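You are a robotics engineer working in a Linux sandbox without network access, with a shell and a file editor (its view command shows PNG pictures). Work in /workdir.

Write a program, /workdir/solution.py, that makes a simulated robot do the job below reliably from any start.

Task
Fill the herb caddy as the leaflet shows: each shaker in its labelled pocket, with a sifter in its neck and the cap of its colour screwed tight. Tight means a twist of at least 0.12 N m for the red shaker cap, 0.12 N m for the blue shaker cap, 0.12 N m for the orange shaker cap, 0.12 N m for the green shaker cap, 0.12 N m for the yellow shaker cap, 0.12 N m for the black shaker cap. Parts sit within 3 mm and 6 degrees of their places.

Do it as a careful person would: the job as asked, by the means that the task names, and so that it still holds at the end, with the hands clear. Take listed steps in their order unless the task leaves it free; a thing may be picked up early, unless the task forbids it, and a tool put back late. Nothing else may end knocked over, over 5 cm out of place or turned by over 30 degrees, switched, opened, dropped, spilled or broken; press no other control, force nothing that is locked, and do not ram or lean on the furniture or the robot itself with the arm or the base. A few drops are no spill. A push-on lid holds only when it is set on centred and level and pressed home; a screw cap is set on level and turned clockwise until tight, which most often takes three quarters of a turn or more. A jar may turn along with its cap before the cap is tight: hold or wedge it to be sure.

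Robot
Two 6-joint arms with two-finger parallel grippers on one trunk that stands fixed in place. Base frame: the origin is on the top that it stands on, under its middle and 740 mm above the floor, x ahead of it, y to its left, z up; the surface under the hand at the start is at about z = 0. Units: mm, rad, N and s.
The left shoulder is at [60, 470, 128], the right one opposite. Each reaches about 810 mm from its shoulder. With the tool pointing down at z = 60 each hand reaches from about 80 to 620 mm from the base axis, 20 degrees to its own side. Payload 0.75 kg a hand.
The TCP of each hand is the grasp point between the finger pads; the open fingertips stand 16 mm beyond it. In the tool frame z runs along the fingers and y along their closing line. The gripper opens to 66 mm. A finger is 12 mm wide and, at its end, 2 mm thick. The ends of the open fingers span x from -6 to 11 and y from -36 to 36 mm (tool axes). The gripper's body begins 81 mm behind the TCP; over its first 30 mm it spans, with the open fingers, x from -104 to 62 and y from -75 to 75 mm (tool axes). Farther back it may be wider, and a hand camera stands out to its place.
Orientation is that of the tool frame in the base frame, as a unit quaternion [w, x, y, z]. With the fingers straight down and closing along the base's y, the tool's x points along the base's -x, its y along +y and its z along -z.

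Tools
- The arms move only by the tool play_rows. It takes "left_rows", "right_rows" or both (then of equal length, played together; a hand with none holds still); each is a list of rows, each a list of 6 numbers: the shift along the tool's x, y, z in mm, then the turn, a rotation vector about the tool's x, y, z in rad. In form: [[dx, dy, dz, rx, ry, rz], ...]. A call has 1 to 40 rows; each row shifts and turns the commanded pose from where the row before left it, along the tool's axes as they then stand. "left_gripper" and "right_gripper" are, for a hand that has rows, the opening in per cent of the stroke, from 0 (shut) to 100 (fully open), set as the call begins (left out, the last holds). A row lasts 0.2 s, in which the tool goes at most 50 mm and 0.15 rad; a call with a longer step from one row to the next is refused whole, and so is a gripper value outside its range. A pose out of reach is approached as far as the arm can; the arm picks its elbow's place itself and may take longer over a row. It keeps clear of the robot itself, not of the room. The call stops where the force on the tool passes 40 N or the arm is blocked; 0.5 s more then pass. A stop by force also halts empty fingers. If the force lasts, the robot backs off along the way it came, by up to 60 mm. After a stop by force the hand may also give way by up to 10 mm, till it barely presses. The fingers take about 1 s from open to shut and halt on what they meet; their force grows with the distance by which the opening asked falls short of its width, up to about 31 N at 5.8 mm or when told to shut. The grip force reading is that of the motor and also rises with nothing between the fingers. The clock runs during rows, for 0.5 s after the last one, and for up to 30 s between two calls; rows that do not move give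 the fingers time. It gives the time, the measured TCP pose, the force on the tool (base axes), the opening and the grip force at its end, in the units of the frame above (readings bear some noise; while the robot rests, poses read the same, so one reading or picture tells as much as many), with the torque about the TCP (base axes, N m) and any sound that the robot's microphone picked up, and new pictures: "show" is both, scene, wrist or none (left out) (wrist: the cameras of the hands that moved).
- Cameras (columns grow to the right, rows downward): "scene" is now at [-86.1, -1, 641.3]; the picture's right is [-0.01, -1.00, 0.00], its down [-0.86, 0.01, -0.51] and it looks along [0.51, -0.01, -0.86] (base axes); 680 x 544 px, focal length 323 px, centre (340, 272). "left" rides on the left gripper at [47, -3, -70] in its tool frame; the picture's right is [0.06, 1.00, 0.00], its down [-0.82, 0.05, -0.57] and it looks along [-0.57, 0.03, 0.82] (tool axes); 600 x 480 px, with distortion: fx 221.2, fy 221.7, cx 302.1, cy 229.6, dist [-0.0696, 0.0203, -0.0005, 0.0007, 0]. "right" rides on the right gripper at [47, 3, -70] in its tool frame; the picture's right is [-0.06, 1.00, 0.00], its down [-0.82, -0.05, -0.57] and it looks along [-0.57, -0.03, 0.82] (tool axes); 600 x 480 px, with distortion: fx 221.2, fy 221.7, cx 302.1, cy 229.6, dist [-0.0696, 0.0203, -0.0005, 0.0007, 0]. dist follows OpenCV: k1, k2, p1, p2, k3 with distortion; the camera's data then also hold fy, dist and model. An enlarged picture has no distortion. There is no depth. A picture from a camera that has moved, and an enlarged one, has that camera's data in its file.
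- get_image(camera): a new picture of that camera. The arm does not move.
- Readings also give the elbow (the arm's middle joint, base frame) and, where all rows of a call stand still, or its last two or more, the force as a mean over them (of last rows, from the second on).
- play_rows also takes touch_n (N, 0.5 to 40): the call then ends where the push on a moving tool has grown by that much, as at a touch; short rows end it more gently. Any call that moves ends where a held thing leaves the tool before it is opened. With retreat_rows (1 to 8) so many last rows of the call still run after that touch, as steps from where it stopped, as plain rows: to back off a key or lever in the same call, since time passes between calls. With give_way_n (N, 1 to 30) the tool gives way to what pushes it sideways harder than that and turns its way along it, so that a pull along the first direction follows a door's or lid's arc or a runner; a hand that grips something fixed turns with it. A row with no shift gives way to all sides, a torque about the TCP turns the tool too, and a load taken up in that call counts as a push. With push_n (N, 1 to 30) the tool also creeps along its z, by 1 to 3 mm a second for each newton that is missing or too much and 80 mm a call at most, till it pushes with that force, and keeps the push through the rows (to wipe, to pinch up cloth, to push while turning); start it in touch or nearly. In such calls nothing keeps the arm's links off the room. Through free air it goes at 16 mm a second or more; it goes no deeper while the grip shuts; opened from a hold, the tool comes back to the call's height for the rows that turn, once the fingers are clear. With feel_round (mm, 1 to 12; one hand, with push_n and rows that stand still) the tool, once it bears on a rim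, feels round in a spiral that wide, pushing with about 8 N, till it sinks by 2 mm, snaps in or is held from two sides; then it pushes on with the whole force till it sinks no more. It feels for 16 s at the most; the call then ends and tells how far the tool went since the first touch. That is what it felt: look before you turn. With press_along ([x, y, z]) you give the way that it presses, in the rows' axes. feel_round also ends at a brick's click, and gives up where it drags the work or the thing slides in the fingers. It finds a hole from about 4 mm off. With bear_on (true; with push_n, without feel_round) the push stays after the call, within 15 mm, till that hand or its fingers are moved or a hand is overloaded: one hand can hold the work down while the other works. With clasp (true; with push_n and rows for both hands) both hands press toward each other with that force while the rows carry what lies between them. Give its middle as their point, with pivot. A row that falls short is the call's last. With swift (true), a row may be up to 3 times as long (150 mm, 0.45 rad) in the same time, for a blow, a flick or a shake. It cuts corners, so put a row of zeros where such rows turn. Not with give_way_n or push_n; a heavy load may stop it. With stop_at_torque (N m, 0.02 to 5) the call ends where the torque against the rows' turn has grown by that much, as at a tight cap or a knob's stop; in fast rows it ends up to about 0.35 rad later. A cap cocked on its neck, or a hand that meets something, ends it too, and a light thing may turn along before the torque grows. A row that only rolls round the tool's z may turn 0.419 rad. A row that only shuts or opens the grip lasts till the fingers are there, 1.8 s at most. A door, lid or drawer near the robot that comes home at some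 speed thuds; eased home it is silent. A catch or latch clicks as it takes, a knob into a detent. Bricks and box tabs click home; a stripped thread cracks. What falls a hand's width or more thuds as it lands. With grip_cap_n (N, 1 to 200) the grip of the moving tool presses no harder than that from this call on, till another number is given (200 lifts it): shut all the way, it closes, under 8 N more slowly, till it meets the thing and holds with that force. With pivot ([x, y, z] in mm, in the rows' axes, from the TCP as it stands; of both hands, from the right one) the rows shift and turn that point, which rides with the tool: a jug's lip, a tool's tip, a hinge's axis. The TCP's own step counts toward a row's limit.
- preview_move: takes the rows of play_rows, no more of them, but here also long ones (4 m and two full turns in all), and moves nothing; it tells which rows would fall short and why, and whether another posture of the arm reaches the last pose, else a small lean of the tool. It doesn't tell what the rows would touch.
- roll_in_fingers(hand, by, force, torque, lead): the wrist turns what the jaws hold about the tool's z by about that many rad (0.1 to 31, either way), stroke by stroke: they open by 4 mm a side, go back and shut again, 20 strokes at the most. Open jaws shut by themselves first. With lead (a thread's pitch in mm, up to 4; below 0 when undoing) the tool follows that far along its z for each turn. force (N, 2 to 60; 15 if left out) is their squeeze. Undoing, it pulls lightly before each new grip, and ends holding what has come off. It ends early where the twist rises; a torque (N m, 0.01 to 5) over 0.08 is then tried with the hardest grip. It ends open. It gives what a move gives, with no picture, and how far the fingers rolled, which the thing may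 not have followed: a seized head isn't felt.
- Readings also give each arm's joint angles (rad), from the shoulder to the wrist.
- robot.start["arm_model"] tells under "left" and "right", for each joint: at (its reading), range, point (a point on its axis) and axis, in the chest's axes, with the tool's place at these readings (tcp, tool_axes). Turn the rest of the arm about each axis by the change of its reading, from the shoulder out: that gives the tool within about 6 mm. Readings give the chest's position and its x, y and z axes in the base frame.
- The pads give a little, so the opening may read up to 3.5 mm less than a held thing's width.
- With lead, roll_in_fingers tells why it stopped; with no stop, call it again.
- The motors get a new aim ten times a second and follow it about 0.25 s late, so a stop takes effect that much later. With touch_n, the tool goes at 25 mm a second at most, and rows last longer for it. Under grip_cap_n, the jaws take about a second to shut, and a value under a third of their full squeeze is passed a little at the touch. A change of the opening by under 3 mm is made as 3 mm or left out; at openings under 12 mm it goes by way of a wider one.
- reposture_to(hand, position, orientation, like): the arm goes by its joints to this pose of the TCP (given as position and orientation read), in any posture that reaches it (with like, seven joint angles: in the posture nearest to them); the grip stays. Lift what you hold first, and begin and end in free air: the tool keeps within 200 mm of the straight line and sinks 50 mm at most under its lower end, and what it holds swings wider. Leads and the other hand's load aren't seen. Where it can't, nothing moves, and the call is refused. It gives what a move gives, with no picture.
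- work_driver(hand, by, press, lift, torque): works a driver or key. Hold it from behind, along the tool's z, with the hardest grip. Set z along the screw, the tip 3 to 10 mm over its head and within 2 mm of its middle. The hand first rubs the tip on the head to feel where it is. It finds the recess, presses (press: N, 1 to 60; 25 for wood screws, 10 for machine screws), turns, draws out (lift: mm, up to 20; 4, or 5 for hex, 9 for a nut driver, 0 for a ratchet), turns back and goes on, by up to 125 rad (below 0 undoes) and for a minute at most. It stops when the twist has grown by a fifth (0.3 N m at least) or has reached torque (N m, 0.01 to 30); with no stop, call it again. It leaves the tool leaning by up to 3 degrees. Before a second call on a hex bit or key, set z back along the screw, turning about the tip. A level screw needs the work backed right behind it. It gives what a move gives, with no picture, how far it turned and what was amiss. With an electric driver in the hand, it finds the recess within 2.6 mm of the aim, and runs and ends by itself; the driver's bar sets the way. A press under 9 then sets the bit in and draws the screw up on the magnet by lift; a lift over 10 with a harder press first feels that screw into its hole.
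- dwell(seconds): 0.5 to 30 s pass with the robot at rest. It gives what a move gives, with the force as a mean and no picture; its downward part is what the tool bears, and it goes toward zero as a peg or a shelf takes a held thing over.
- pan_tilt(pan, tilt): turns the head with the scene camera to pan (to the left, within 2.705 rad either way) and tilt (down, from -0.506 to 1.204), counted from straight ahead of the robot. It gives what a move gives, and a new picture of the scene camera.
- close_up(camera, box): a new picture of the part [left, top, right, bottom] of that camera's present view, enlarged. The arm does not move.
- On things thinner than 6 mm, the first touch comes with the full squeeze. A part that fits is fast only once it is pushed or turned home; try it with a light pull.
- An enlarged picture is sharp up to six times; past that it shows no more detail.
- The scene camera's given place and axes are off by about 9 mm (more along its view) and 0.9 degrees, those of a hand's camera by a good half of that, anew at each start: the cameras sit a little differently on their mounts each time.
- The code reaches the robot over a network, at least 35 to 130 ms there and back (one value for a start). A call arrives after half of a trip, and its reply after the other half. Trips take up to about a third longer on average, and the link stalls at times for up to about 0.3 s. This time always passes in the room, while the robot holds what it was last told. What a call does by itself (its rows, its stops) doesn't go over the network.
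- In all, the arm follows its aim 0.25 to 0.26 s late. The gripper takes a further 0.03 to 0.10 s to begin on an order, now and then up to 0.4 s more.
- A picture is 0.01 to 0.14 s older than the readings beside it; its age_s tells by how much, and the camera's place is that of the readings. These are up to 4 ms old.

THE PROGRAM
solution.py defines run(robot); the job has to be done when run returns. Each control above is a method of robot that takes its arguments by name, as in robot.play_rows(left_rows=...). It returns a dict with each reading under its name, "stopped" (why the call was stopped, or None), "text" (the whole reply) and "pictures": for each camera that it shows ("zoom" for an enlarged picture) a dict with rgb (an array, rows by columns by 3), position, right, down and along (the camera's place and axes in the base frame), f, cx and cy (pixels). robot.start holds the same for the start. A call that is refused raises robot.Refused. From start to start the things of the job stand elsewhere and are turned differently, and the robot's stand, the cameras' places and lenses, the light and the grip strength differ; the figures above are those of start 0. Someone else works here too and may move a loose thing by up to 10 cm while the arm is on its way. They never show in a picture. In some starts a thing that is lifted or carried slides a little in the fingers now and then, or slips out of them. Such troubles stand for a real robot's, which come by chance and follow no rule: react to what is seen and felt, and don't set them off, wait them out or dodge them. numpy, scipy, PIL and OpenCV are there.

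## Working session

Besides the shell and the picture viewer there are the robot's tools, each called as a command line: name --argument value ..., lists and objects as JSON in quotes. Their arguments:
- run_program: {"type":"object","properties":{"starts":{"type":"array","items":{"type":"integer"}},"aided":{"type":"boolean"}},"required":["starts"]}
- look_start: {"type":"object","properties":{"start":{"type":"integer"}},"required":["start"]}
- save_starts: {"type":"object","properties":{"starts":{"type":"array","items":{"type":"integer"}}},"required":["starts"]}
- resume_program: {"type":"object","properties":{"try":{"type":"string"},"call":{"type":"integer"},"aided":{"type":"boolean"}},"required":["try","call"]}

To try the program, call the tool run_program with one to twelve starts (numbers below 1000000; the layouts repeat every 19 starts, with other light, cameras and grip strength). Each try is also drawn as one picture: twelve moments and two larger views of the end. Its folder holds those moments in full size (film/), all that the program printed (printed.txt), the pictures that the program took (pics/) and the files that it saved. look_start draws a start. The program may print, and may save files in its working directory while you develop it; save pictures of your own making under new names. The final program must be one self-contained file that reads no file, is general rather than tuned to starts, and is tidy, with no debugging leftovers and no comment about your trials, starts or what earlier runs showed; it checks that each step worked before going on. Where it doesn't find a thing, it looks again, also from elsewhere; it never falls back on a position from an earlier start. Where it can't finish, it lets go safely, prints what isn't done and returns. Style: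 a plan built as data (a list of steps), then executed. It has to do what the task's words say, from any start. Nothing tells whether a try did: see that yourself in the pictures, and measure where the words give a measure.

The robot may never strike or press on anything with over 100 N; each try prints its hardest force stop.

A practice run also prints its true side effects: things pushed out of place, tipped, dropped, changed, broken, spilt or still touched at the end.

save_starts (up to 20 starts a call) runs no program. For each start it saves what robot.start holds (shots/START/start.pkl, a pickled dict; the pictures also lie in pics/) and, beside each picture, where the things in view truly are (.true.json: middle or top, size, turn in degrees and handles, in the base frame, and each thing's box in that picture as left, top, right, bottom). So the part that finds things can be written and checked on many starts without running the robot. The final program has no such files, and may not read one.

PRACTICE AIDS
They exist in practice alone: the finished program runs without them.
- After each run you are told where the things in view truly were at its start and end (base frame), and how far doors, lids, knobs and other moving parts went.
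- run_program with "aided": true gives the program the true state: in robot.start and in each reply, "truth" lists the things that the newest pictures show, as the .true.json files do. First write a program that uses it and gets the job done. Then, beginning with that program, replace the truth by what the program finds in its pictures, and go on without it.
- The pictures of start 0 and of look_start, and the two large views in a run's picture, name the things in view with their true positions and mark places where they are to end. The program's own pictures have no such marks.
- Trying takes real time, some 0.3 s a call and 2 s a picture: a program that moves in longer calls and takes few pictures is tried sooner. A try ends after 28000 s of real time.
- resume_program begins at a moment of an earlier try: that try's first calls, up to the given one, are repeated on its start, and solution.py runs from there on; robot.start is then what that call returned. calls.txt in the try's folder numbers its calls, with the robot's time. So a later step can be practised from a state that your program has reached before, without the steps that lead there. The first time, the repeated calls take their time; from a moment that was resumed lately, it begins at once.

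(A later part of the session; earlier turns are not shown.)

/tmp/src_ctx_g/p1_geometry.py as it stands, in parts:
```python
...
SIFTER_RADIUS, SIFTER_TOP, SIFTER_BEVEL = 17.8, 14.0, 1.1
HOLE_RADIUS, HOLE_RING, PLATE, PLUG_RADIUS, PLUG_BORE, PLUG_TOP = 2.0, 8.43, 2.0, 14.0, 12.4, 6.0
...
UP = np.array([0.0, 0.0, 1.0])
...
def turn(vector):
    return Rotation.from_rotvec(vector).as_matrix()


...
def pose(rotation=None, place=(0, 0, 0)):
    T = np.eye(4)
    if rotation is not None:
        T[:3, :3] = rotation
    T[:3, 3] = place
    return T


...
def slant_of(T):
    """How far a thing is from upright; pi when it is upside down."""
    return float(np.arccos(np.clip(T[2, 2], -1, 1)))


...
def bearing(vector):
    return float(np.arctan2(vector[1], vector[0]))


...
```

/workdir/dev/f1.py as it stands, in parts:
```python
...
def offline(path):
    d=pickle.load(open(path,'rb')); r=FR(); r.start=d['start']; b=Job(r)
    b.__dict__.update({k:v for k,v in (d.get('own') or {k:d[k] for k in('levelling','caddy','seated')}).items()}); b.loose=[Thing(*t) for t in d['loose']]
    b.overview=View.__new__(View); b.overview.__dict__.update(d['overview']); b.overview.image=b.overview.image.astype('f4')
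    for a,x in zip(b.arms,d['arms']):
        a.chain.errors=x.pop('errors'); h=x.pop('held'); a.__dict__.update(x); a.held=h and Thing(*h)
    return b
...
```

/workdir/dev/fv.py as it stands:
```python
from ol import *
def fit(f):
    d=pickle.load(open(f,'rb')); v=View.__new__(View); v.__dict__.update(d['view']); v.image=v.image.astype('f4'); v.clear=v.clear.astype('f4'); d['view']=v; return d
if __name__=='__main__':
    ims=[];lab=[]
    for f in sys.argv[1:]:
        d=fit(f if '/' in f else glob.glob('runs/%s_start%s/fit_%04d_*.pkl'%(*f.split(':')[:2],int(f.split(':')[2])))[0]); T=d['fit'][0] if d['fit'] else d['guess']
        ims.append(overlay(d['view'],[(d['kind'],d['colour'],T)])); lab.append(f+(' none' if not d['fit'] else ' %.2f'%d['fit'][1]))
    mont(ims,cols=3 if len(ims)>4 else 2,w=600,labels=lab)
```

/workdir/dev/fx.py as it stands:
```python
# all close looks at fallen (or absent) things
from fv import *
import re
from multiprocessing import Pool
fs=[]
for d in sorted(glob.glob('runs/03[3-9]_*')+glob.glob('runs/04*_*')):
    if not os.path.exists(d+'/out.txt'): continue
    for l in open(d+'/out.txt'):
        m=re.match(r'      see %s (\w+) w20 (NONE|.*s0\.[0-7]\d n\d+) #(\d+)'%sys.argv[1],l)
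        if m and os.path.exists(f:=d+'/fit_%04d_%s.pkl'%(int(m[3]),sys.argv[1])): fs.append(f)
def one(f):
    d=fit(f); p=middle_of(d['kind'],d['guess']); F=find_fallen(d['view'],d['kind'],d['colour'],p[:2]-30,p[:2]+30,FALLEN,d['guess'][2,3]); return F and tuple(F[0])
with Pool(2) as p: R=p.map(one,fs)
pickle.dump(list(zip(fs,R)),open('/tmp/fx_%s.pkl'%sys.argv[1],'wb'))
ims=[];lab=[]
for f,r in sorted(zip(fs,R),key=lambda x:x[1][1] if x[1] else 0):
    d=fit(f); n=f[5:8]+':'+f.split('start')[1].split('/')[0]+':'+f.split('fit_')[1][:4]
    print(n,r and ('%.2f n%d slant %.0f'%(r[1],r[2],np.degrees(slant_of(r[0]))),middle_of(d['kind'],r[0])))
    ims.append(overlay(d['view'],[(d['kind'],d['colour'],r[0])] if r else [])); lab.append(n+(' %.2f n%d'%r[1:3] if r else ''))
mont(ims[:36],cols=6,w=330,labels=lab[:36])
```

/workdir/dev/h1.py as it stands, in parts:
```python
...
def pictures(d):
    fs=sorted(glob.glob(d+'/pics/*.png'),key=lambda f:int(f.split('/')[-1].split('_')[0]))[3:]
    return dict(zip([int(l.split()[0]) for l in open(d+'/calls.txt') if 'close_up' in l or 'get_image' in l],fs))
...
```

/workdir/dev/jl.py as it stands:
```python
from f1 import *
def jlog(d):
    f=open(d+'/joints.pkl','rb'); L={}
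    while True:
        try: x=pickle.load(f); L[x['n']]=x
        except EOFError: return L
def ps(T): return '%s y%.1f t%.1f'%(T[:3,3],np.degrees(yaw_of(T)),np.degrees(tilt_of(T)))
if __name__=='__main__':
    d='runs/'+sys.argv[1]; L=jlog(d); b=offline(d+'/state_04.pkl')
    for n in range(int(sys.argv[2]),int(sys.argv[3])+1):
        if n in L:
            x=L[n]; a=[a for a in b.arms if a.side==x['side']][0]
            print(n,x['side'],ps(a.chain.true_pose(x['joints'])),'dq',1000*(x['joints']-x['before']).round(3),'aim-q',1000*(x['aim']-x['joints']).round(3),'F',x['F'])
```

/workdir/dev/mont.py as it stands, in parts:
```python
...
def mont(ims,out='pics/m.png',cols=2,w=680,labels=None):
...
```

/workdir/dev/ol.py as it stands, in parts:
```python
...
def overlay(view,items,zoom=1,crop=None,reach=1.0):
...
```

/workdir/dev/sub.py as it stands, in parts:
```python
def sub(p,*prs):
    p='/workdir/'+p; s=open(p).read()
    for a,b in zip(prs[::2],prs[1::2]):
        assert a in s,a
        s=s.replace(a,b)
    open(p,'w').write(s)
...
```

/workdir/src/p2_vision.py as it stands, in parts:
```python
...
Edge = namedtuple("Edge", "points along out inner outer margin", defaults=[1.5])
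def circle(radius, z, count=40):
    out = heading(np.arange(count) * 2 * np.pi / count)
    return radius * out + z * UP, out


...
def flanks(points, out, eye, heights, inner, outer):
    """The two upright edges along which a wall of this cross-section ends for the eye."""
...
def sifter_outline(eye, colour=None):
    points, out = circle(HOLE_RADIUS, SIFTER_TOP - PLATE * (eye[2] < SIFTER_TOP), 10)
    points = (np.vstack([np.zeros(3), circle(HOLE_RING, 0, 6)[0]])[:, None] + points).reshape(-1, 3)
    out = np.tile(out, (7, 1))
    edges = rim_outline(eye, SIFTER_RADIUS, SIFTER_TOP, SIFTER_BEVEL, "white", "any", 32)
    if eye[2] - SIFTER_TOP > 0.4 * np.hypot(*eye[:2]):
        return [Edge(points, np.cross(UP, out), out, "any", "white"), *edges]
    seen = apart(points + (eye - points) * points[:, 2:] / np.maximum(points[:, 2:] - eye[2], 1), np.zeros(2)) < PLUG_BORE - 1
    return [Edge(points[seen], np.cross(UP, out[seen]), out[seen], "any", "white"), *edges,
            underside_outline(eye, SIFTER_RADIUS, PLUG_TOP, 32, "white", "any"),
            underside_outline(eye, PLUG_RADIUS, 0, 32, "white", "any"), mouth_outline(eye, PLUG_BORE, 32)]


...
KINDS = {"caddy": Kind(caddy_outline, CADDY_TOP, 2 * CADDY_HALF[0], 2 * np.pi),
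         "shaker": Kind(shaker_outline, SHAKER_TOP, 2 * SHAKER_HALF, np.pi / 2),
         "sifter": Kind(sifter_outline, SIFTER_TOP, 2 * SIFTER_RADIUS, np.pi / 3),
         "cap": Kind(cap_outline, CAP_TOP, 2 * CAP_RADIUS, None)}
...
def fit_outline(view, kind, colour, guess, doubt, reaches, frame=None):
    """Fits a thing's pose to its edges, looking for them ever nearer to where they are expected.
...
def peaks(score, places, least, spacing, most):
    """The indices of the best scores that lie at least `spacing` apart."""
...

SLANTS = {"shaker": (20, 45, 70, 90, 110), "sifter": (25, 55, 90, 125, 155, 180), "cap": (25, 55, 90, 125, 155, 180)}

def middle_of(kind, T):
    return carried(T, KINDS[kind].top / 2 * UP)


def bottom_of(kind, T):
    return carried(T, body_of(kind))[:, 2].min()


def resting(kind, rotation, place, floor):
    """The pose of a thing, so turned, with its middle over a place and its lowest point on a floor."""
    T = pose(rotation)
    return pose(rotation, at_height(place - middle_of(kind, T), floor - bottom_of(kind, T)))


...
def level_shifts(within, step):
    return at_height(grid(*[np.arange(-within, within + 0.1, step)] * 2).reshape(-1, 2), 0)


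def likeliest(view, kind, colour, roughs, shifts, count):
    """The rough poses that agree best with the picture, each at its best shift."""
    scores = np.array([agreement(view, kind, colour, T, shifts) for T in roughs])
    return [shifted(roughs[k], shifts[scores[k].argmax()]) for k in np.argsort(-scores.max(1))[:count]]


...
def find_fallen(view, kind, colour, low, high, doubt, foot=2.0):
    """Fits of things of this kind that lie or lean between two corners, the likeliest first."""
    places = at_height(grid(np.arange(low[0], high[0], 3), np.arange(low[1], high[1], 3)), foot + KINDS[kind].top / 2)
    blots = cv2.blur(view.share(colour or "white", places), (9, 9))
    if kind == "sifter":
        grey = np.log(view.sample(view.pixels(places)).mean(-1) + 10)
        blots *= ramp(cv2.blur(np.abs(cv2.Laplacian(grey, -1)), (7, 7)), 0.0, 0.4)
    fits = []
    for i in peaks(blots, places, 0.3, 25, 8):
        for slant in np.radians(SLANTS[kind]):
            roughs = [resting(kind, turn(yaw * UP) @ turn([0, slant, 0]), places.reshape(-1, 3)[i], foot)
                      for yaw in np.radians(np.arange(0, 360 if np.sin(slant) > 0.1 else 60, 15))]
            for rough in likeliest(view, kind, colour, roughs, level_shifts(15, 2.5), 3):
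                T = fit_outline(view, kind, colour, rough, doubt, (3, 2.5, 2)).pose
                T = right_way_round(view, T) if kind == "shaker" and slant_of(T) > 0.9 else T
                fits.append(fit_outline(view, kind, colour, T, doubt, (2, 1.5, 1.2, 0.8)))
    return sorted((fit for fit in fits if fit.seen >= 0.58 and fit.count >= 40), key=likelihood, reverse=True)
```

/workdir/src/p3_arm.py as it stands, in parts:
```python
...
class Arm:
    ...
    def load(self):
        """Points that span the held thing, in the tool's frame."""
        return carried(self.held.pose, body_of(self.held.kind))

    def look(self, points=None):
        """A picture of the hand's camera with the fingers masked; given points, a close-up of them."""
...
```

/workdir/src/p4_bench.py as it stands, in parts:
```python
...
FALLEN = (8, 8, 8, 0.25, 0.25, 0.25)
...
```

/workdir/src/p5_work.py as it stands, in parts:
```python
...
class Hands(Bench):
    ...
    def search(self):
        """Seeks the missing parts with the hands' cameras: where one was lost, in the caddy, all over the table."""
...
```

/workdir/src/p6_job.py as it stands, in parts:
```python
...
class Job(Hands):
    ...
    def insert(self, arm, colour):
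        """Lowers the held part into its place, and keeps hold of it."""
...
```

```bash
cd /workdir && grep -n -A40 'DROP' runs/046_start134/out.txt | cut -c1-260 | head -70; echo; grep -A30 'DROP sifter' runs/046_start141/out.txt | cut -c1-260; echo; grep -A50 'DROP sifter None .267' runs/046_start143/out.txt | cut -c1-260
```

```text
53:DROP shaker green [321.9 220.7  36.3] gap 60 #163
54-stand the green shaker in its pocket: the part has slipped from the fingers
55-    gather ([('shaker', 'green'), ('cap', 'black')], [('cap', 'black', '[ 319.3 -316.2   16.2]', 0), ('shaker', 'green', '[322.5 186.2  45.4]', 16), ('cap', 'black', '[ 318.4 -315.9   14.6]', 0), ('cap', 'black', '[ 422.3 -260.4   12.4]', 0)]) #177-177
56-    survey ([('shaker', 'green'), ('cap', 'black')], []) #171-177
57-      see cap black w20 [ 0.1 -0.3  0.4  0.   0.1  2.1] s1.00 n84 #180
58-    examine ('[ 319.4 -316.5   16.6]', 'slant 0') #179-180
59-      see shaker green w20 NONE #185
60-        fallen []
61-    examine None #184-185
62-    gather ([('shaker', 'green')], []) #188-188
63-    gather ([('shaker', 'green')], []) #191-191
64-    gather ([('shaker', 'green')], []) #196-196
65-    gather ([('shaker', 'green')], []) #199-199
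66-    gather ([('shaker', 'green')], []) #202-202
67-    gather ([('shaker', 'green')], []) #205-205
68-    gather ([('shaker', 'green')], []) #208-208
69-    gather ([('shaker', 'green')], []) #213-213
70-    gather ([('shaker', 'green')], []) #216-216
71-    gather ([('shaker', 'green')], []) #219-219
72-    gather ([('shaker', 'green')], []) #222-222
73-    gather ([('shaker', 'green')], []) #225-225
74-    search [('shaker', 'green')] #177-225
75-stand the green shaker in its pocket: no shaker is to be found
76-    gather ([('shaker', 'green'), ('cap', 'black')], [('cap', 'black', '[ 319.4 -316.5   16.6]', 0), ('shaker', 'green', '[322.2 186.1  45.7]', 16), ('cap', 'black', '[ 318.3 -315.9   14.7]', 0), ('cap', 'black', '[ 421.9 -260.2   12.7]', 0)]) #237-237
77-    survey ([('shaker', 'green'), ('cap', 'black')], []) #231-237
78-      see cap black w20 [  0.5   0.3  -0.4  -0.1  -0.  -10.5] s1.00 n86 #240
79-    examine ('[ 319.9 -316.2   16.3]', 'slant 0') #239-240
80-      see shaker green w20 NONE #245
81-        fallen []
82-    examine None #244-245
83-    gather ([('shaker', 'green')], []) #248-248
84-    gather ([('shaker', 'green')], []) #251-251
85-    gather ([('shaker', 'green')], []) #256-256
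86-    gather ([('shaker', 'green')], []) #259-259
87-    gather ([('shaker', 'green')], []) #262-262
88-    gather ([('shaker', 'green')], []) #265-265
89-    gather ([('shaker', 'green')], []) #268-268
90-    gather ([('shaker', 'green')], []) #273-273
91-    gather ([('shaker', 'green')], []) #276-276
92-    gather ([('shaker', 'green')], []) #279-279
93-    gather ([('shaker', 'green')], []) #282-282

DROP sifter None [211.4  48.1  98.1] gap -5 #412
    !! 413 None [('heard', 'thud')]
put a sifter in the red shaker: the part has slipped from the fingers
    gather ([], []) #426-426
    survey ([], []) #420-426
      see sifter None w20 [ 0.4 -0.5  0.6 -0.  -0.  -0.1] s0.99 n97 #429
    examine ('[60.3 21.5  8.2]', 'slant 0') #428-429
put a sifter in the red shaker: the left arm was stopped: None
    gather ([], []) #443-443
    survey ([], []) #437-443
      see sifter None w20 [ 0.5 -0.7  0.7 -0.  -0.  -0.1] s0.97 n95 #446
    examine ('[60.5 21.3  8.2]', 'slant 0') #445-446
put a sifter in the red shaker: the left arm was stopped: None
    gather ([], []) #460-460
    survey ([], []) #454-460
      see sifter None w20 [ 0.1 -0.6  0.8 -0.  -0.   0.1] s0.98 n96 #463
    examine ('[60.  21.4  8.3]', 'slant 0') #462-463
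put a sifter in the red shaker: the left arm was stopped: None
    gather ([], []) #477-477
    survey ([], []) #471-477
      see sifter None w20 [ 0.3 -0.7  0.6 -0.  -0.  -0.1] s0.99 n97 #480
    examine ('[60.2 21.3  8.1]', 'slant 0') #479-480
put a sifter in the red shaker: the left arm was stopped: None
    gather ([], []) #494-494
    survey ([], []) #488-494
      see sifter None w20 [ 0.2 -0.7  0.6 -0.  -0.  -0. ] s0.97 n96 #497
    examine ('[60.1 21.4  8.2]', 'slant 0') #496-497
put a sifter in the red shaker: the left arm was stopped: None
    gather ([], []) #511-511
    survey ([], []) #505-511
      see sifter None w20 [ 0.3 -0.7  0.5 -0.  -0.  -0.1] s0.98 n97 #514

DROP sifter None [267.5 122.7  93.3] gap 16 #475
put a sifter in the red shaker: the part has slipped from the fingers
    gather ([('cap', 'black'), ('sifter', None)], [('cap', 'black', '[ 311.5 -317.    16.5]', 1), ('cap', 'black', '[ 314.  -317.1   13.9]', 0), ('sifter', None, '[ 408.7 -140.3   23.5]', 141), ('sifter', None, '[ 202.4 -347.6   19.1]', 127), ('sifter', None, 
    survey ([('cap', 'black'), ('sifter', None)], []) #483-489
      see cap black w20 [-0.  -0.  -0.2 -0.  -0.1  4.7] s1.00 n92 #492
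    examine ('[ 311.5 -317.    16.4]', 'slant 0') #491-492
      see sifter None w20 NONE #495
        fallen [('[ 409.3 -131.     4.3]', '91 s0.75 n46'), ('[ 435.4 -177.7   15.1]', '85 s0.58 n59')]
    examine None #494-495
      see sifter None w20 NONE #498
        fallen []
    examine None #497-498
      see sifter None w20 NONE #503
        fallen []
    examine None #502-503
    gather ([('sifter', None)], [('sifter', None, '[268.8 124.8  28. ]', 79)]) #506-506
      see sifter None w20 NONE #509
        fallen []
    examine None #508-509
    gather ([('sifter', None)], [('sifter', None, '[267.6 -13.3  83.9]', 39)]) #512-512
      see sifter None w20 NONE #517
        fallen []
    examine None #516-517
    gather ([('sifter', None)], []) #520-520
    gather ([('sifter', None)], [('sifter', None, '[ 493.6 -156.4   19. ]', 92)]) #523-523
      see sifter None w20 NONE #526
        fallen []
    examine None #525-526
    gather ([('sifter', None)], []) #529-529
    gather ([('sifter', None)], []) #532-532
    gather ([('sifter', None)], []) #535-535
    gather ([('sifter', None)], []) #540-540
    gather ([('sifter', None)], []) #543-543
    gather ([('sifter', None)], []) #546-546
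    gather ([('sifter', None)], [('sifter', None, '[200.4 159.8  30.4]', 131)]) #549-549
      see sifter None w20 NONE #552
        fallen [('[188.4 156.3   6.9]', '58 s0.63 n64')]
    examine None #551-552
    gather ([('sifter', None)], []) #555-555
    search [('sifter', None)] #489-555
      see sifter None w20 [ 1.6 -1.6  3.9 -0.  -0.  -0.3] s1.00 n98 #558
    examine ('[235.1 325.9  13.2]', 'slant 0') #557-558
      see sifter None w8 [ 0.1  0.2 -0.2  0.  -0.1 -0. ] s0.99 n99 #560
    pick ('left', 'sifter', None, '[233.4 327.5   2.3] y29.4 t0.1', 34.3) #555-563
    check_caddy [ 0.5  0.3  0.4 -0. ] #565-566
      see shaker red w2 [ 0.2 -0.2  0.2  0.1 -0.1 -0.5] s0.77 n72 #567
      see sifter None w8 [ 0.1  0.1  0.3  0.1 -0.1  0.2] s1.00 n93 #568
    check_held [ 3.  -0.1 22.6] y-75.3 t0.6 p1 #567-568
    dip ('9.0', '[ -0.1   0.2 -10. ]', [-3.0, 4.7, 0.1]) #570-571
    dip ('5.1', '[ 0.6 -1.  -0.2]', [-3.4, 4.3, 6.2]) #571-572
      see sifter None w8 [-0.   0.   0.   0.1 -0.  -0.3] s1.00 n92 #573
```

```bash
cd /workdir && python3 - <<'EOF'
import sys; sys.path.insert(0,'/workdir/dev')
from h1 import *
ims=[];lab=[]
for d,ns in (('runs/046_start134',(185,188,191)),('runs/046_start143',(506,509,512)),('runs/046_start141',(423,429,446))):
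    P=pictures(d)
    for n in ns: ims.append(load(P[n])['rgb']); lab.append(d[-3:]+':'+str(n))
mont(ims,cols=3,w=600,labels=lab)
EOF
sed -n '/^42[0-9] /,/^44[0-9] /p' runs/046_start141/moves.txt | cut -c1-200; grep -n '^43[0-2] \|^ *43[0-2] ' runs/046_start141/calls.txt | cut -c1-400
```

```text
420 656.3 play left 2 {} [294.5, 400.5, 222.8] q7 -0.016 F [2.9, -0.6, 2.8] Mz -0.02 op 60.0 0.1  
421 657.1 repo right 0 {} [229.2, 54.1, 141.3] q7 -1.379 F [-2.1, -5.9, -3.6] Mz -0.05 op 12.9 0.0  
422 662.8 play right 25 {} [303.1, -389.6, 225.5] q7 -0.021 F [5.9, 2.6, 1.2] Mz 0.0 op 12.9 0.0  
427 665.3 repo left 0 {} [294.2, 400.6, 222.3] q7 -0.016 F [-0.1, 0.7, 0.3] Mz -0.02 op 60.0 0.0  
428 670.6 play left 23 {'left_gripper': 71.21212121212122} [55.3, 27.9, 133.9] q7 1.07 F [-0.4, 9.1, -1.9] Mz 0.03 op 47.1 0.0  
430 671.6 repo left 0 {} [55.7, 28.1, 134.0] q7 1.072 F [0.1, -2.2, -1.0] Mz 0.01 op 47.1 0.0  
431 676.3 play left 26 {'left_gripper': 71.21212121212122} [54.1, 26.4, 134.9] q7 -0.962 F [0.1, 0.4, 0.7] Mz 0.32 op 47.1 0.1  
432 677.3 play right 2 {} [301.8, -390.5, 225.2] q7 -0.021 F [-1.3, -1.2, -2.0] Mz 0.0 op 12.9 0.1  
433 678.3 play right 1 {'right_gripper': 39.24242424242424} [301.8, -390.4, 225.3] q7 -0.021 F [-0.3, -0.5, -0.8] Mz -0.01 op 25.8 0.1  
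434 679.4 play right 2 {} [301.9, -390.6, 225.3] q7 -0.021 F [2.4, 0.9, 0.9] Mz 0.0 op 25.8 0.2  
435 680.4 play left 1 {'left_gripper': 91.06060606060606} [54.4, 26.0, 134.9] q7 -0.967 F [1.0, -0.4, 0.8] Mz 0.36 op 60.0 0.1  
436 681.2 repo left 0 {} [54.9, 25.9, 134.8] q7 -0.965 F [-0.3, -3.1, 0.1] Mz 0.01 op 60.0 0.1  
437 682.3 play left 2 {} [54.7, 26.1, 135.0] q7 -0.963 F [-0.1, 2.8, -2.8] Mz -0.01 op 60.0 0.0  
438 683.1 repo left 0 {} [54.6, 25.8, 135.1] q7 -0.965 F [-0.2, -4.8, 0.7] Mz 0.0 op 60.0 0.0  
439 688.8 play left 25 {} [296.5, 399.4, 224.4] q7 -0.019 F [6.5, -1.4, 3.1] Mz 0.01 op 60.0 0.1  
444 691.6 repo left 0 {} [296.0, 399.6, 224.1] q7 -0.019 F [-1.9, -0.2, -0.7] Mz 0.0 op 60.0 0.0  
430:430 671.6 s reposture_to
431:431 676.3 s play_rows
432:432 677.3 s play_rows
```

View /workdir/pics/m.png

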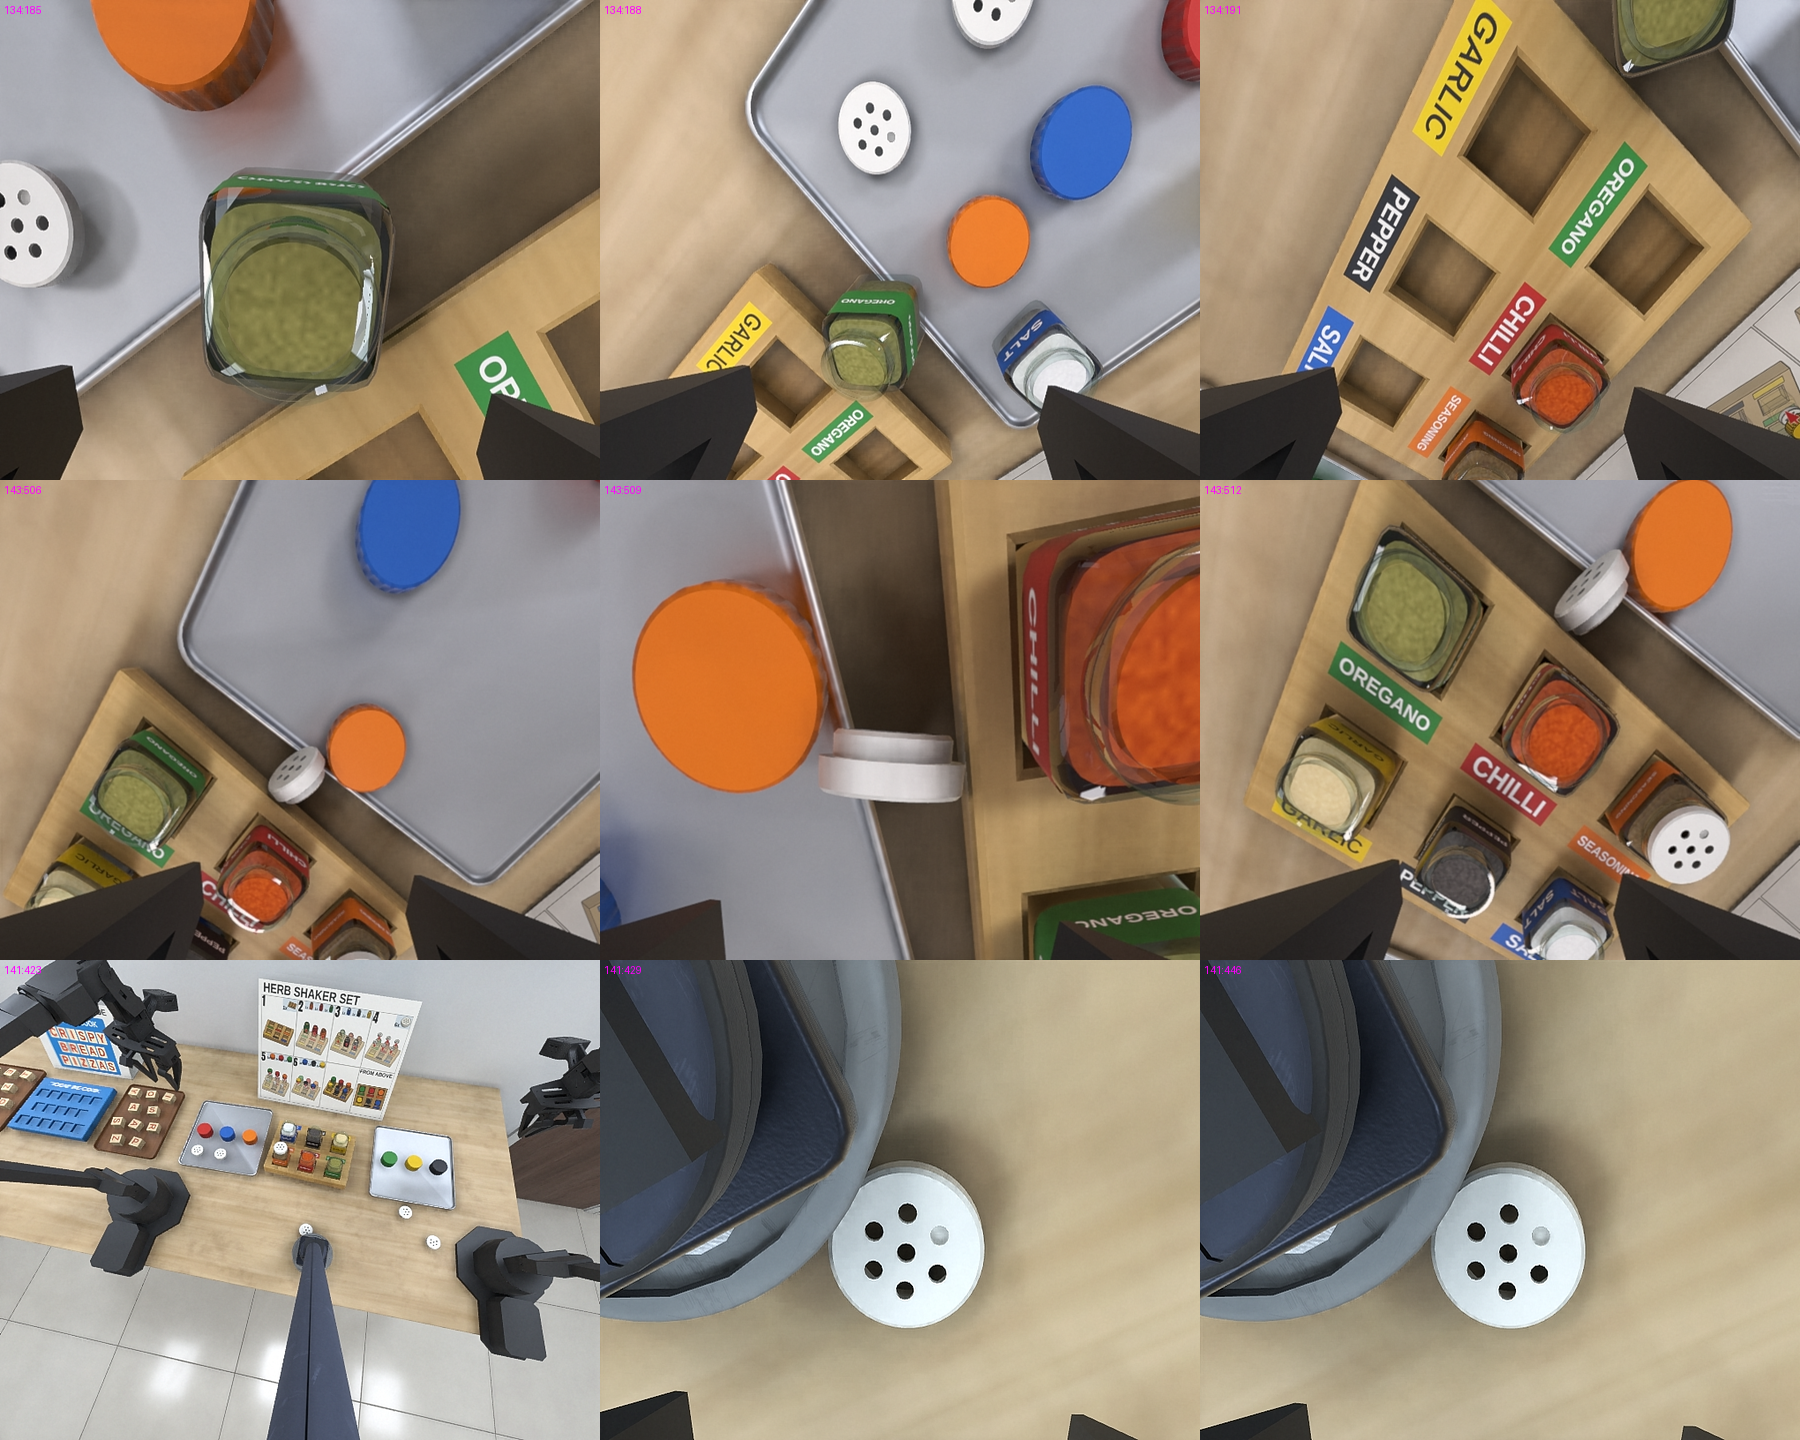

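```bash
cd /workdir && cat > /tmp/t.py <<'EOF'
import sys; sys.path.insert(0,'/workdir/dev')
from fv import *
ims=[];lab=[]
def show(n,k,c,f,v):
    print(n,'%.2f n%d'%f[1:3],middle_of(k,f.pose),'slant %.0f dir %.0f bottom %.1f'%(np.degrees(slant_of(f.pose)),np.degrees(bearing(f.pose[:3,2])),bottom_of(k,f.pose)))
    ims.append(overlay(v,[(k,c,f.pose)],crop=1.5)); lab.append(n+' %.2f n%d'%f[1:3])
for n,true,slants in (('046_start134/fit_0185_shaker',(323,182,45),(10,15,20,25,30,35)),('046_start143/fit_0509_sifter',(270,125,26),(70,80,90,100,110))):
    d=fit('runs/%s.pkl'%n); v,k,c=d['view'],d['kind'],d['colour']
    R=[]
    for s in np.radians(slants):
        for y in np.radians(np.arange(0,360,10)):
            for spin in (0,.4,.8,1.2) if k=='shaker' else (0,):
                rot=turn(y*UP)@turn([0,s,0])@turn(spin*UP); R.append(pose(rot,np.array(true)-rot@(KINDS[k].top/2*UP)))
    F=sorted([fit_outline(v,k,c,T,(4,4,4,.1,.1,.1),(3,2.5,2,1.5,1.2,.8)) for T in likeliest(v,k,c,R,level_shifts(8,2),30)],key=backing,reverse=True)
    for f in F[:3]: show(n[9:12],k,c,f,v)
mont(ims,cols=3,w=600,labels=lab)
EOF
python3 /tmp/t.py
```

```text
134 0.69 n82 [318.59 181.14  43.46] slant 11 dir 12 bottom 2.0
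134 0.67 n80 [320.09 184.09  39.24] slant 10 dir -58 bottom -1.4
134 0.65 n75 [320.29 184.92  44.15] slant 12 dir -64 bottom 2.6
143 0.81 n38 [270.   125.73  30.45] slant 77 dir 161 bottom 12.9
143 0.82 n36 [269.25 123.05  31.19] slant 77 dir 161 bottom 13.6
143 0.79 n37 [269.71 125.84  29.13] slant 77 dir 161 bottom 11.6
```

View /workdir/pics/m.png

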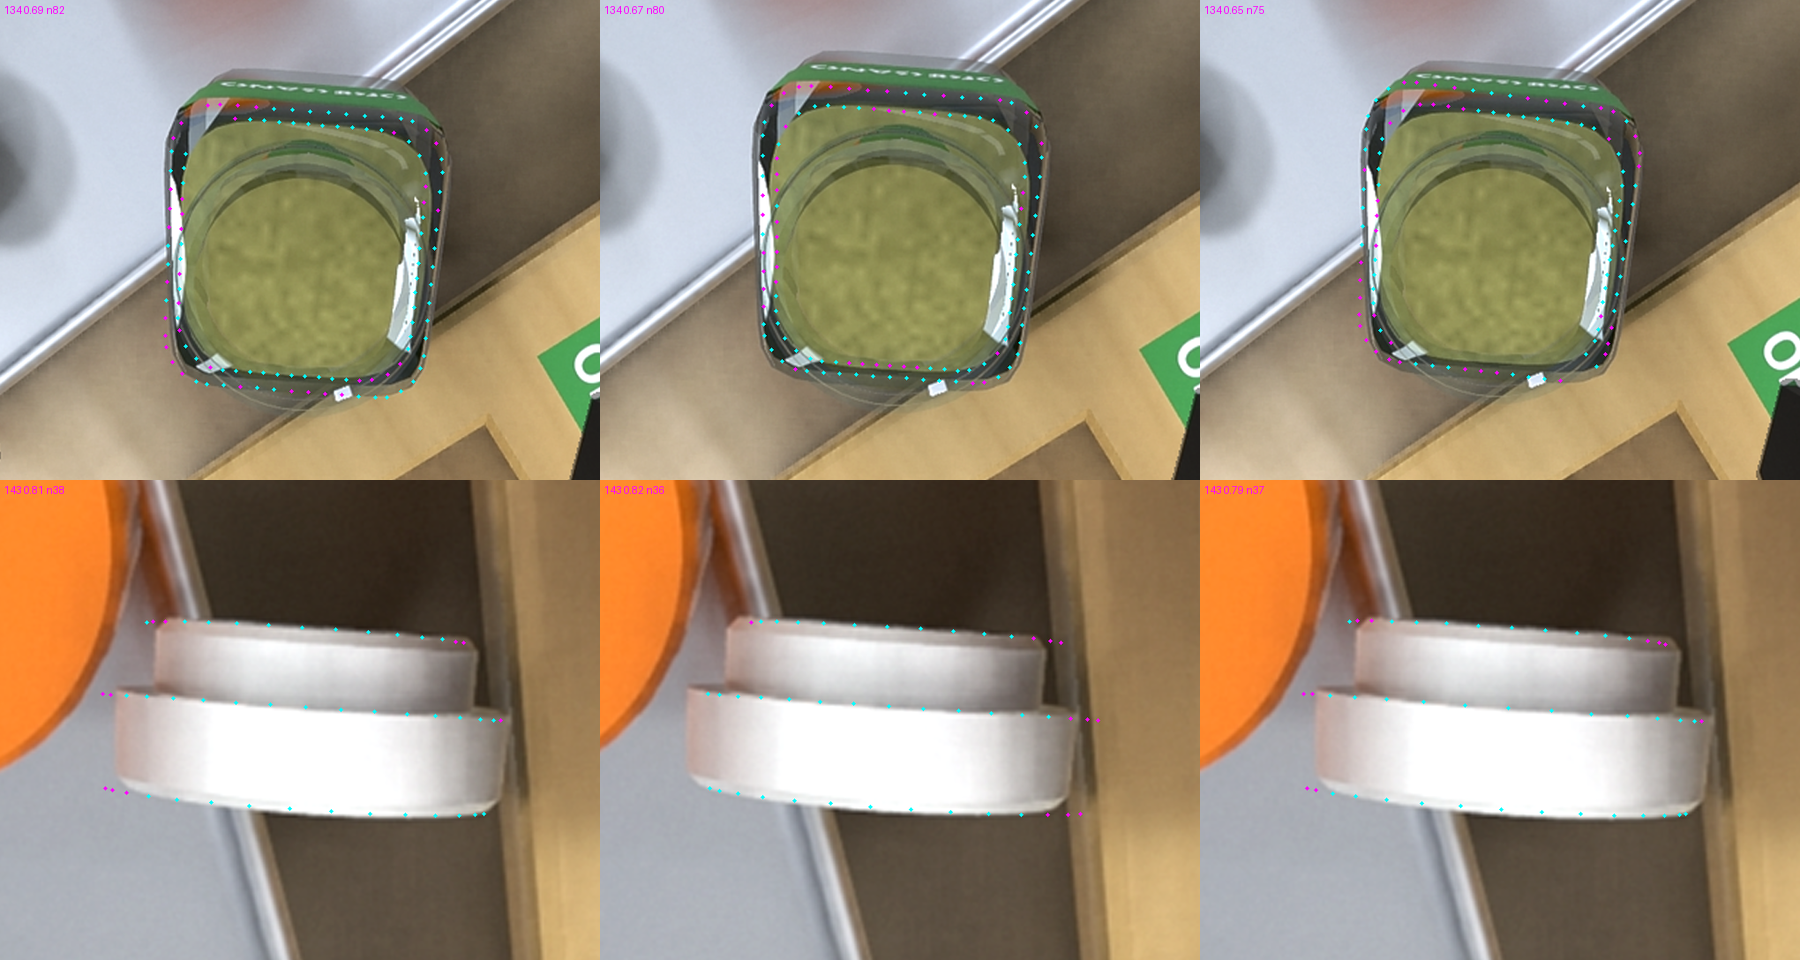

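```bash
cd /workdir && cat > dev/va.py <<'EOF'
# the view of any hand picture of a dev run, by call number
from h1 import *
def view_at(name,n):
    d=glob.glob('runs/%s_start%s'%tuple(name.split(':')))[0]; P=pictures(d); L=jlog(d)
    st=[f for f in sorted(glob.glob(d+'/state_*.pkl')) if pickle.load(open(f,'rb'))['call']<=n][-1]
    b=offline(st); x=L[max(k for k in L if k<n)]; a=[a for a in b.arms if a.side==x['side']][0]; a.joints=x['joints'].copy()
    pic=load(P[n])
    a.opening=[float(re.search(r'op ([\d.]+)',q)[1]) for q in open(d+'/moves.txt') if q.split()[0].isdigit() and int(q.split()[0])<n and ' '+a.side in q][-1]
    a.robot.close_up=lambda **k:{'pictures':{'zoom':pic}}
    return b,a,a.look(np.zeros((2,3)))
def descr(k,f): return f and '%.2f n%d %s slant %.0f dir %.0f bottom %.1f'%(f.seen,f.count,middle_of(k,f.pose).round(1),np.degrees(slant_of(f.pose)),np.degrees(bearing(f.pose[:3,2])),bottom_of(k,f.pose))
EOF
cat > /tmp/t.py <<'EOF'
import sys; sys.path.insert(0,'/workdir/dev')
from va import *
b,a,v=view_at('046:134',188); k,c='shaker','green'
F=find_fallen(v,k,c,np.array([290,150]),np.array([350,210]),FALLEN,2.)
ims=[];lab=[]
for f in F[:3]: print(descr(k,f)); ims.append(overlay(v,[(k,c,f.pose)],crop=1.5)); lab.append('188')
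b,a,v=view_at('046:134',185)
for f in F[:3]:
    g=fit_outline(v,k,c,f.pose,(4,4,4,.1,.1,.1),(3,2.5,2,1.5,1.2,.8)); print(descr(k,g));  ims.append(overlay(v,[(k,c,g.pose)],crop=1.5)); lab.append('185')
mont(ims,cols=3,w=600,labels=lab)
EOF
python3 /tmp/t.py
```

```text
Traceback (most recent call last):
  File "/tmp/t.py", line 10, in <module>
    mont(ims,cols=3,w=600,labels=lab)
    ~~~~^^^^^^^^^^^^^^^^^^^^^^^^^^^^^
  File "/workdir/dev/mont.py", line 12, in mont
    Image.fromarray(np.vstack([np.hstack(T[i:i+cols]) for i in range(0,len(T),cols)])).save(out)
                    ~~~~~~~~~^^^^^^^^^^^^^^^^^^^^^^^^^^^^^^^^^^^^^^^^^^^^^^^^^^^^^^^^
ValueError: need at least one array to concatenate
```

```bash
cd /workdir && cat > /tmp/ed7.py <<'EOF'
import sys; sys.path.insert(0,'/workdir/dev')
from sub import *
sub('src/p2_vision.py',
'''SLANTS = {"shaker": (20, 45, 70, 90, 110),''','''SLANTS = {"shaker": (15, 30, 50, 70, 90, 110),''',
'''            roughs = [resting(kind, turn(yaw * UP) @ turn([0, slant, 0]), places.reshape(-1, 3)[i], foot)
                      for yaw in np.radians(np.arange(0, 360 if np.sin(slant) > 0.1 else 60, 15))]
''','''            spins = np.arange(4 if kind == "shaker" and slant < 1 else 1) * np.pi / 8
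            roughs = [resting(kind, turn(yaw * UP) @ turn([0, slant, 0]) @ turn(spin * UP), place, foot)
                      for yaw in np.radians(np.arange(0, 360 if np.sin(slant) > 0.1 else 60, 15)) for spin in spins]
''',
'''    for i in peaks(blots, places, 0.3, 25, 8):
''','''    for place in places.reshape(-1, 3)[peaks(blots, places, 0.3, 25, 8)]:
''',
'''    return [Edge(points[seen], np.cross(UP, out[seen]), out[seen], "any", "white"), *edges,
''','''    for radius, heights in ((SIFTER_RADIUS, np.linspace(7, 12.5, 5)), (PLUG_RADIUS, np.linspace(1.5, 5, 3))):
        edges += flanks(*circle(radius, 0, 72), eye, heights, "white", "any")
    return [Edge(points[seen], np.cross(UP, out[seen]), out[seen], "any", "white"), *edges,
''')
EOF
python3 /tmp/ed7.py; time python3 /tmp/t.py
```

```text
0.83 n86 [322.4 185.8  41.1] slant 16 dir -88 bottom -2.0
0.76 n80 [322.  186.2  43.4] slant 16 dir -88 bottom 0.3
0.73 n76 [321.4 186.8  47.4] slant 16 dir -89 bottom 4.6
0.74 n73 [322.6 186.5  42.9] slant 16 dir -98 bottom 0.1
0.76 n83 [322.4 185.8  45.1] slant 15 dir -97 bottom 2.7
0.70 n69 [322.6 185.9  45.1] slant 15 dir -100 bottom 2.6
real	0m9.063s
user	0m9.001s
sys	0m0.117s
```

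```bash
cd /workdir && cat > /tmp/t.py <<'EOF'
import sys; sys.path.insert(0,'/workdir/dev')
from va import *
for name,n,k,c,p,r in (('046:134',185,'shaker','green',(322,186,45),30),('046:134',245,'shaker','green',(322,186,45),30),('046:143',509,'sifter',None,(269,125,28),30),('046:143',506,'sifter',None,(269,125,28),30),('046:143',512,'sifter',None,(269,125,28),30),('046:143',495,'sifter',None,(408,-140,28),30),('046:143',552,'sifter',None,(200,160,28),30)):
    b,a,v=view_at(name,n); p=np.array(p,float); t0=time.time()
    F=find_fallen(v,k,c,p[:2]-r,p[:2]+r,FALLEN,2.)
    print(name,n,'%.1fs'%(time.time()-t0),[descr(k,f) for f in F[:3]])
EOF
python3 /tmp/t.py; python3 dev/fx.py sifter
```

```text
046:134 185 0.0s []
046:134 245 0.0s []
046:143 509 2.3s ['0.59 n44 [265.6 124.7   8. ] slant 59 dir 163 bottom -7.8']
046:143 506 3.2s ['0.63 n49 [271.8 123.9  20. ] slant 86 dir 165 bottom 2.2', '0.59 n46 [272.1 123.7  15.2] slant 94 dir -178 bottom -3.0']
046:143 512 2.3s ['0.67 n51 [271.9 127.7  12.2] slant 86 dir 161 bottom -5.5']
046:143 495 3.5s ['0.66 n66 [ 400.1 -136.3   19. ] slant 55 dir 85 bottom 3.6', '0.67 n51 [ 418.  -137.1    2.8] slant 82 dir -126 bottom -14.9']
046:143 552 4.7s ['0.60 n61 [187.8 153.1   2. ] slant 55 dir -167 bottom -13.4', '0.59 n60 [188.  151.9   0.6] slant 55 dir -171 bottom -14.9']
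034:104:0588 []
034:104:0603 []
034:109:0406 []
045:139:0714 []
045:139:0777 []
045:139:0809 []
045:141:0622 []
045:141:0644 []
045:141:0659 []
045:141:0674 []
045:141:0692 []
045:141:0707 []
046:143:0498 []
046:143:0509 []
046:143:0517 []
046:143:0526 []
046:143:0552 []
046:143:0592 []
046:143:0607 []
046:143:0682 []
046:143:0726 []
046:143:0746 []
046:143:0751 []
046:143:0754 []
046:143:0785 []
046:143:0849 []
046:143:0868 []
046:143:0883 []
046:143:0891 []
046:143:0903 []
046:143:1009 []
046:143:1030 []
046:143:1065 []
046:143:1074 []
046:143:1087 []
046:143:1152 []
046:143:1179 []
046:143:1196 []
046:143:1233 []
046:143:1245 []
046:143:1267 []
046:143:1322 []
046:143:1327 []
046:143:1335 []
046:143:1343 []
046:143:1357 []
046:143:1369 []
046:143:1389 []
046:143:1411 []
046:143:1421 []
046:143:1430 []
046:143:1438 []
046:143:1475 []
046:143:1510 []
046:143:1276 ('0.58 n59 slant 56', array([ 182.72, -231.7 ,   13.32]))
046:143:0844 ('0.58 n45 slant 57', array([269.37, 123.35,  17.11]))
046:143:1484 ('0.59 n57 slant 68', array([174.4 , 187.95,   5.47]))
046:143:0495 ('0.59 n60 slant 61', array([ 405.85, -135.33,   13.63]))
046:143:1060 ('0.60 n46 slant 83', array([270.28, 122.96,  23.56]))
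045:139:0729 ('0.60 n58 slant 90', array([479.87, 171.08,  25.55]))
046:143:1113 ('0.60 n61 slant 52', array([409.42, 139.37,   1.46]))
046:143:0770 ('0.60 n49 slant 154', array([ 301.61, -155.46,   25.89]))
046:143:1173 ('0.61 n62 slant 55', array([ 183.63, -158.83,    6.3 ]))
045:141:0604 ('0.61 n45 slant 102', array([444.37, 368.11, -10.97]))
046:143:1416 ('0.61 n47 slant 86', array([271.93, 124.87,  21.39]))
046:143:1003 ('0.61 n62 slant 57', array([ 315.71, -141.62,   21.42]))
046:143:1147 ('0.62 n47 slant 87', array([ 416.86, -133.14,    2.84]))
046:143:1236 ('0.62 n47 slant 90', array([ 414.25, -133.12,    8.78]))
045:139:0792 ('0.62 n63 slant 64', array([244.31, 335.62,   9.18]))
046:143:0690 ('0.63 n47 slant 81', array([276.46, -16.96,  93.22]))
046:143:1142 ('0.63 n47 slant 82', array([269.93, 123.46,  23.75]))
046:143:0779 ('0.63 n59 slant 114', array([ 408.56, -345.36,   35.35]))
034:109:0393 ('0.63 n49 slant 104', array([ 498.92, -155.72,   27.29]))
045:139:0748 ('0.63 n64 slant 75', array([477.16, 169.16,   7.66]))
046:143:0987 ('0.64 n61 slant 88', array([ 192.47, -151.84,   28.46]))
046:143:0627 ('0.64 n49 slant 60', array([298.91, 356.69,  19.07]))
046:143:1228 ('0.64 n49 slant 87', array([272.52, 124.61,  20.14]))
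046:143:1449 ('0.64 n42 slant 82', array([ 301.9 , -148.56,   27.91]))
046:143:1068 ('0.64 n50 slant 91', array([ 412.9 , -132.42,   -0.43]))
046:143:0598 ('0.65 n51 slant 84', array([ 465.63, -132.1 ,    6.75]))
046:143:0503 ('0.66 n67 slant 60', array([407.06, 141.24,   5.76]))
046:143:1427 ('0.67 n68 slant 57', array([ 183.18, -241.5 ,    9.81]))
046:143:1242 ('0.68 n69 slant 78', array([ 196.3 , -167.19,   13.84]))
046:143:1363 ('0.68 n69 slant 59', array([ 426.22, -339.03,    1.03]))
046:143:1261 ('0.71 n42 slant 89', array([ 300.44, -147.69,   23.24]))
046:143:1507 ('0.76 n58 slant 81', array([268.9 , 124.72,  27.17]))
033:7:0236 ('0.83 n128 slant 178', array([390.82, -83.33,   8.68]))
046:143:1317 ('0.84 n63 slant 80', array([269.38, 124.03,  25.06]))
046:143:0839 ('0.88 n137 slant 179', array([ 231.98, -250.26,   13.83]))
045:141:0551 ('0.88 n98 slant 142', array([370.44, 179.5 ,  16.26]))
041:129:0327 ('0.90 n86 slant 1', array([ 273.43, -405.93,   13.38]))
046:143:0911 ('0.90 n138 slant 180', array([ 232.13, -250.08,   13.65]))
038:111:0444 ('0.90 n88 slant 1', array([ 138.65, -193.65,    9.66]))
045:134:0782 ('0.94 n146 slant 179', array([147.06, 107.14,   9.16]))
038:109:0466 ('0.97 n97 slant 46', array([266.34,   2.56,  89.01]))
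033:5:0233 ('1.00 n93 slant 20', array([ 283.04, -133.6 ,   16.99]))
046:143:1455 ('1.00 n100 slant 0', array([344.32, -19.72,  87.28]))
```

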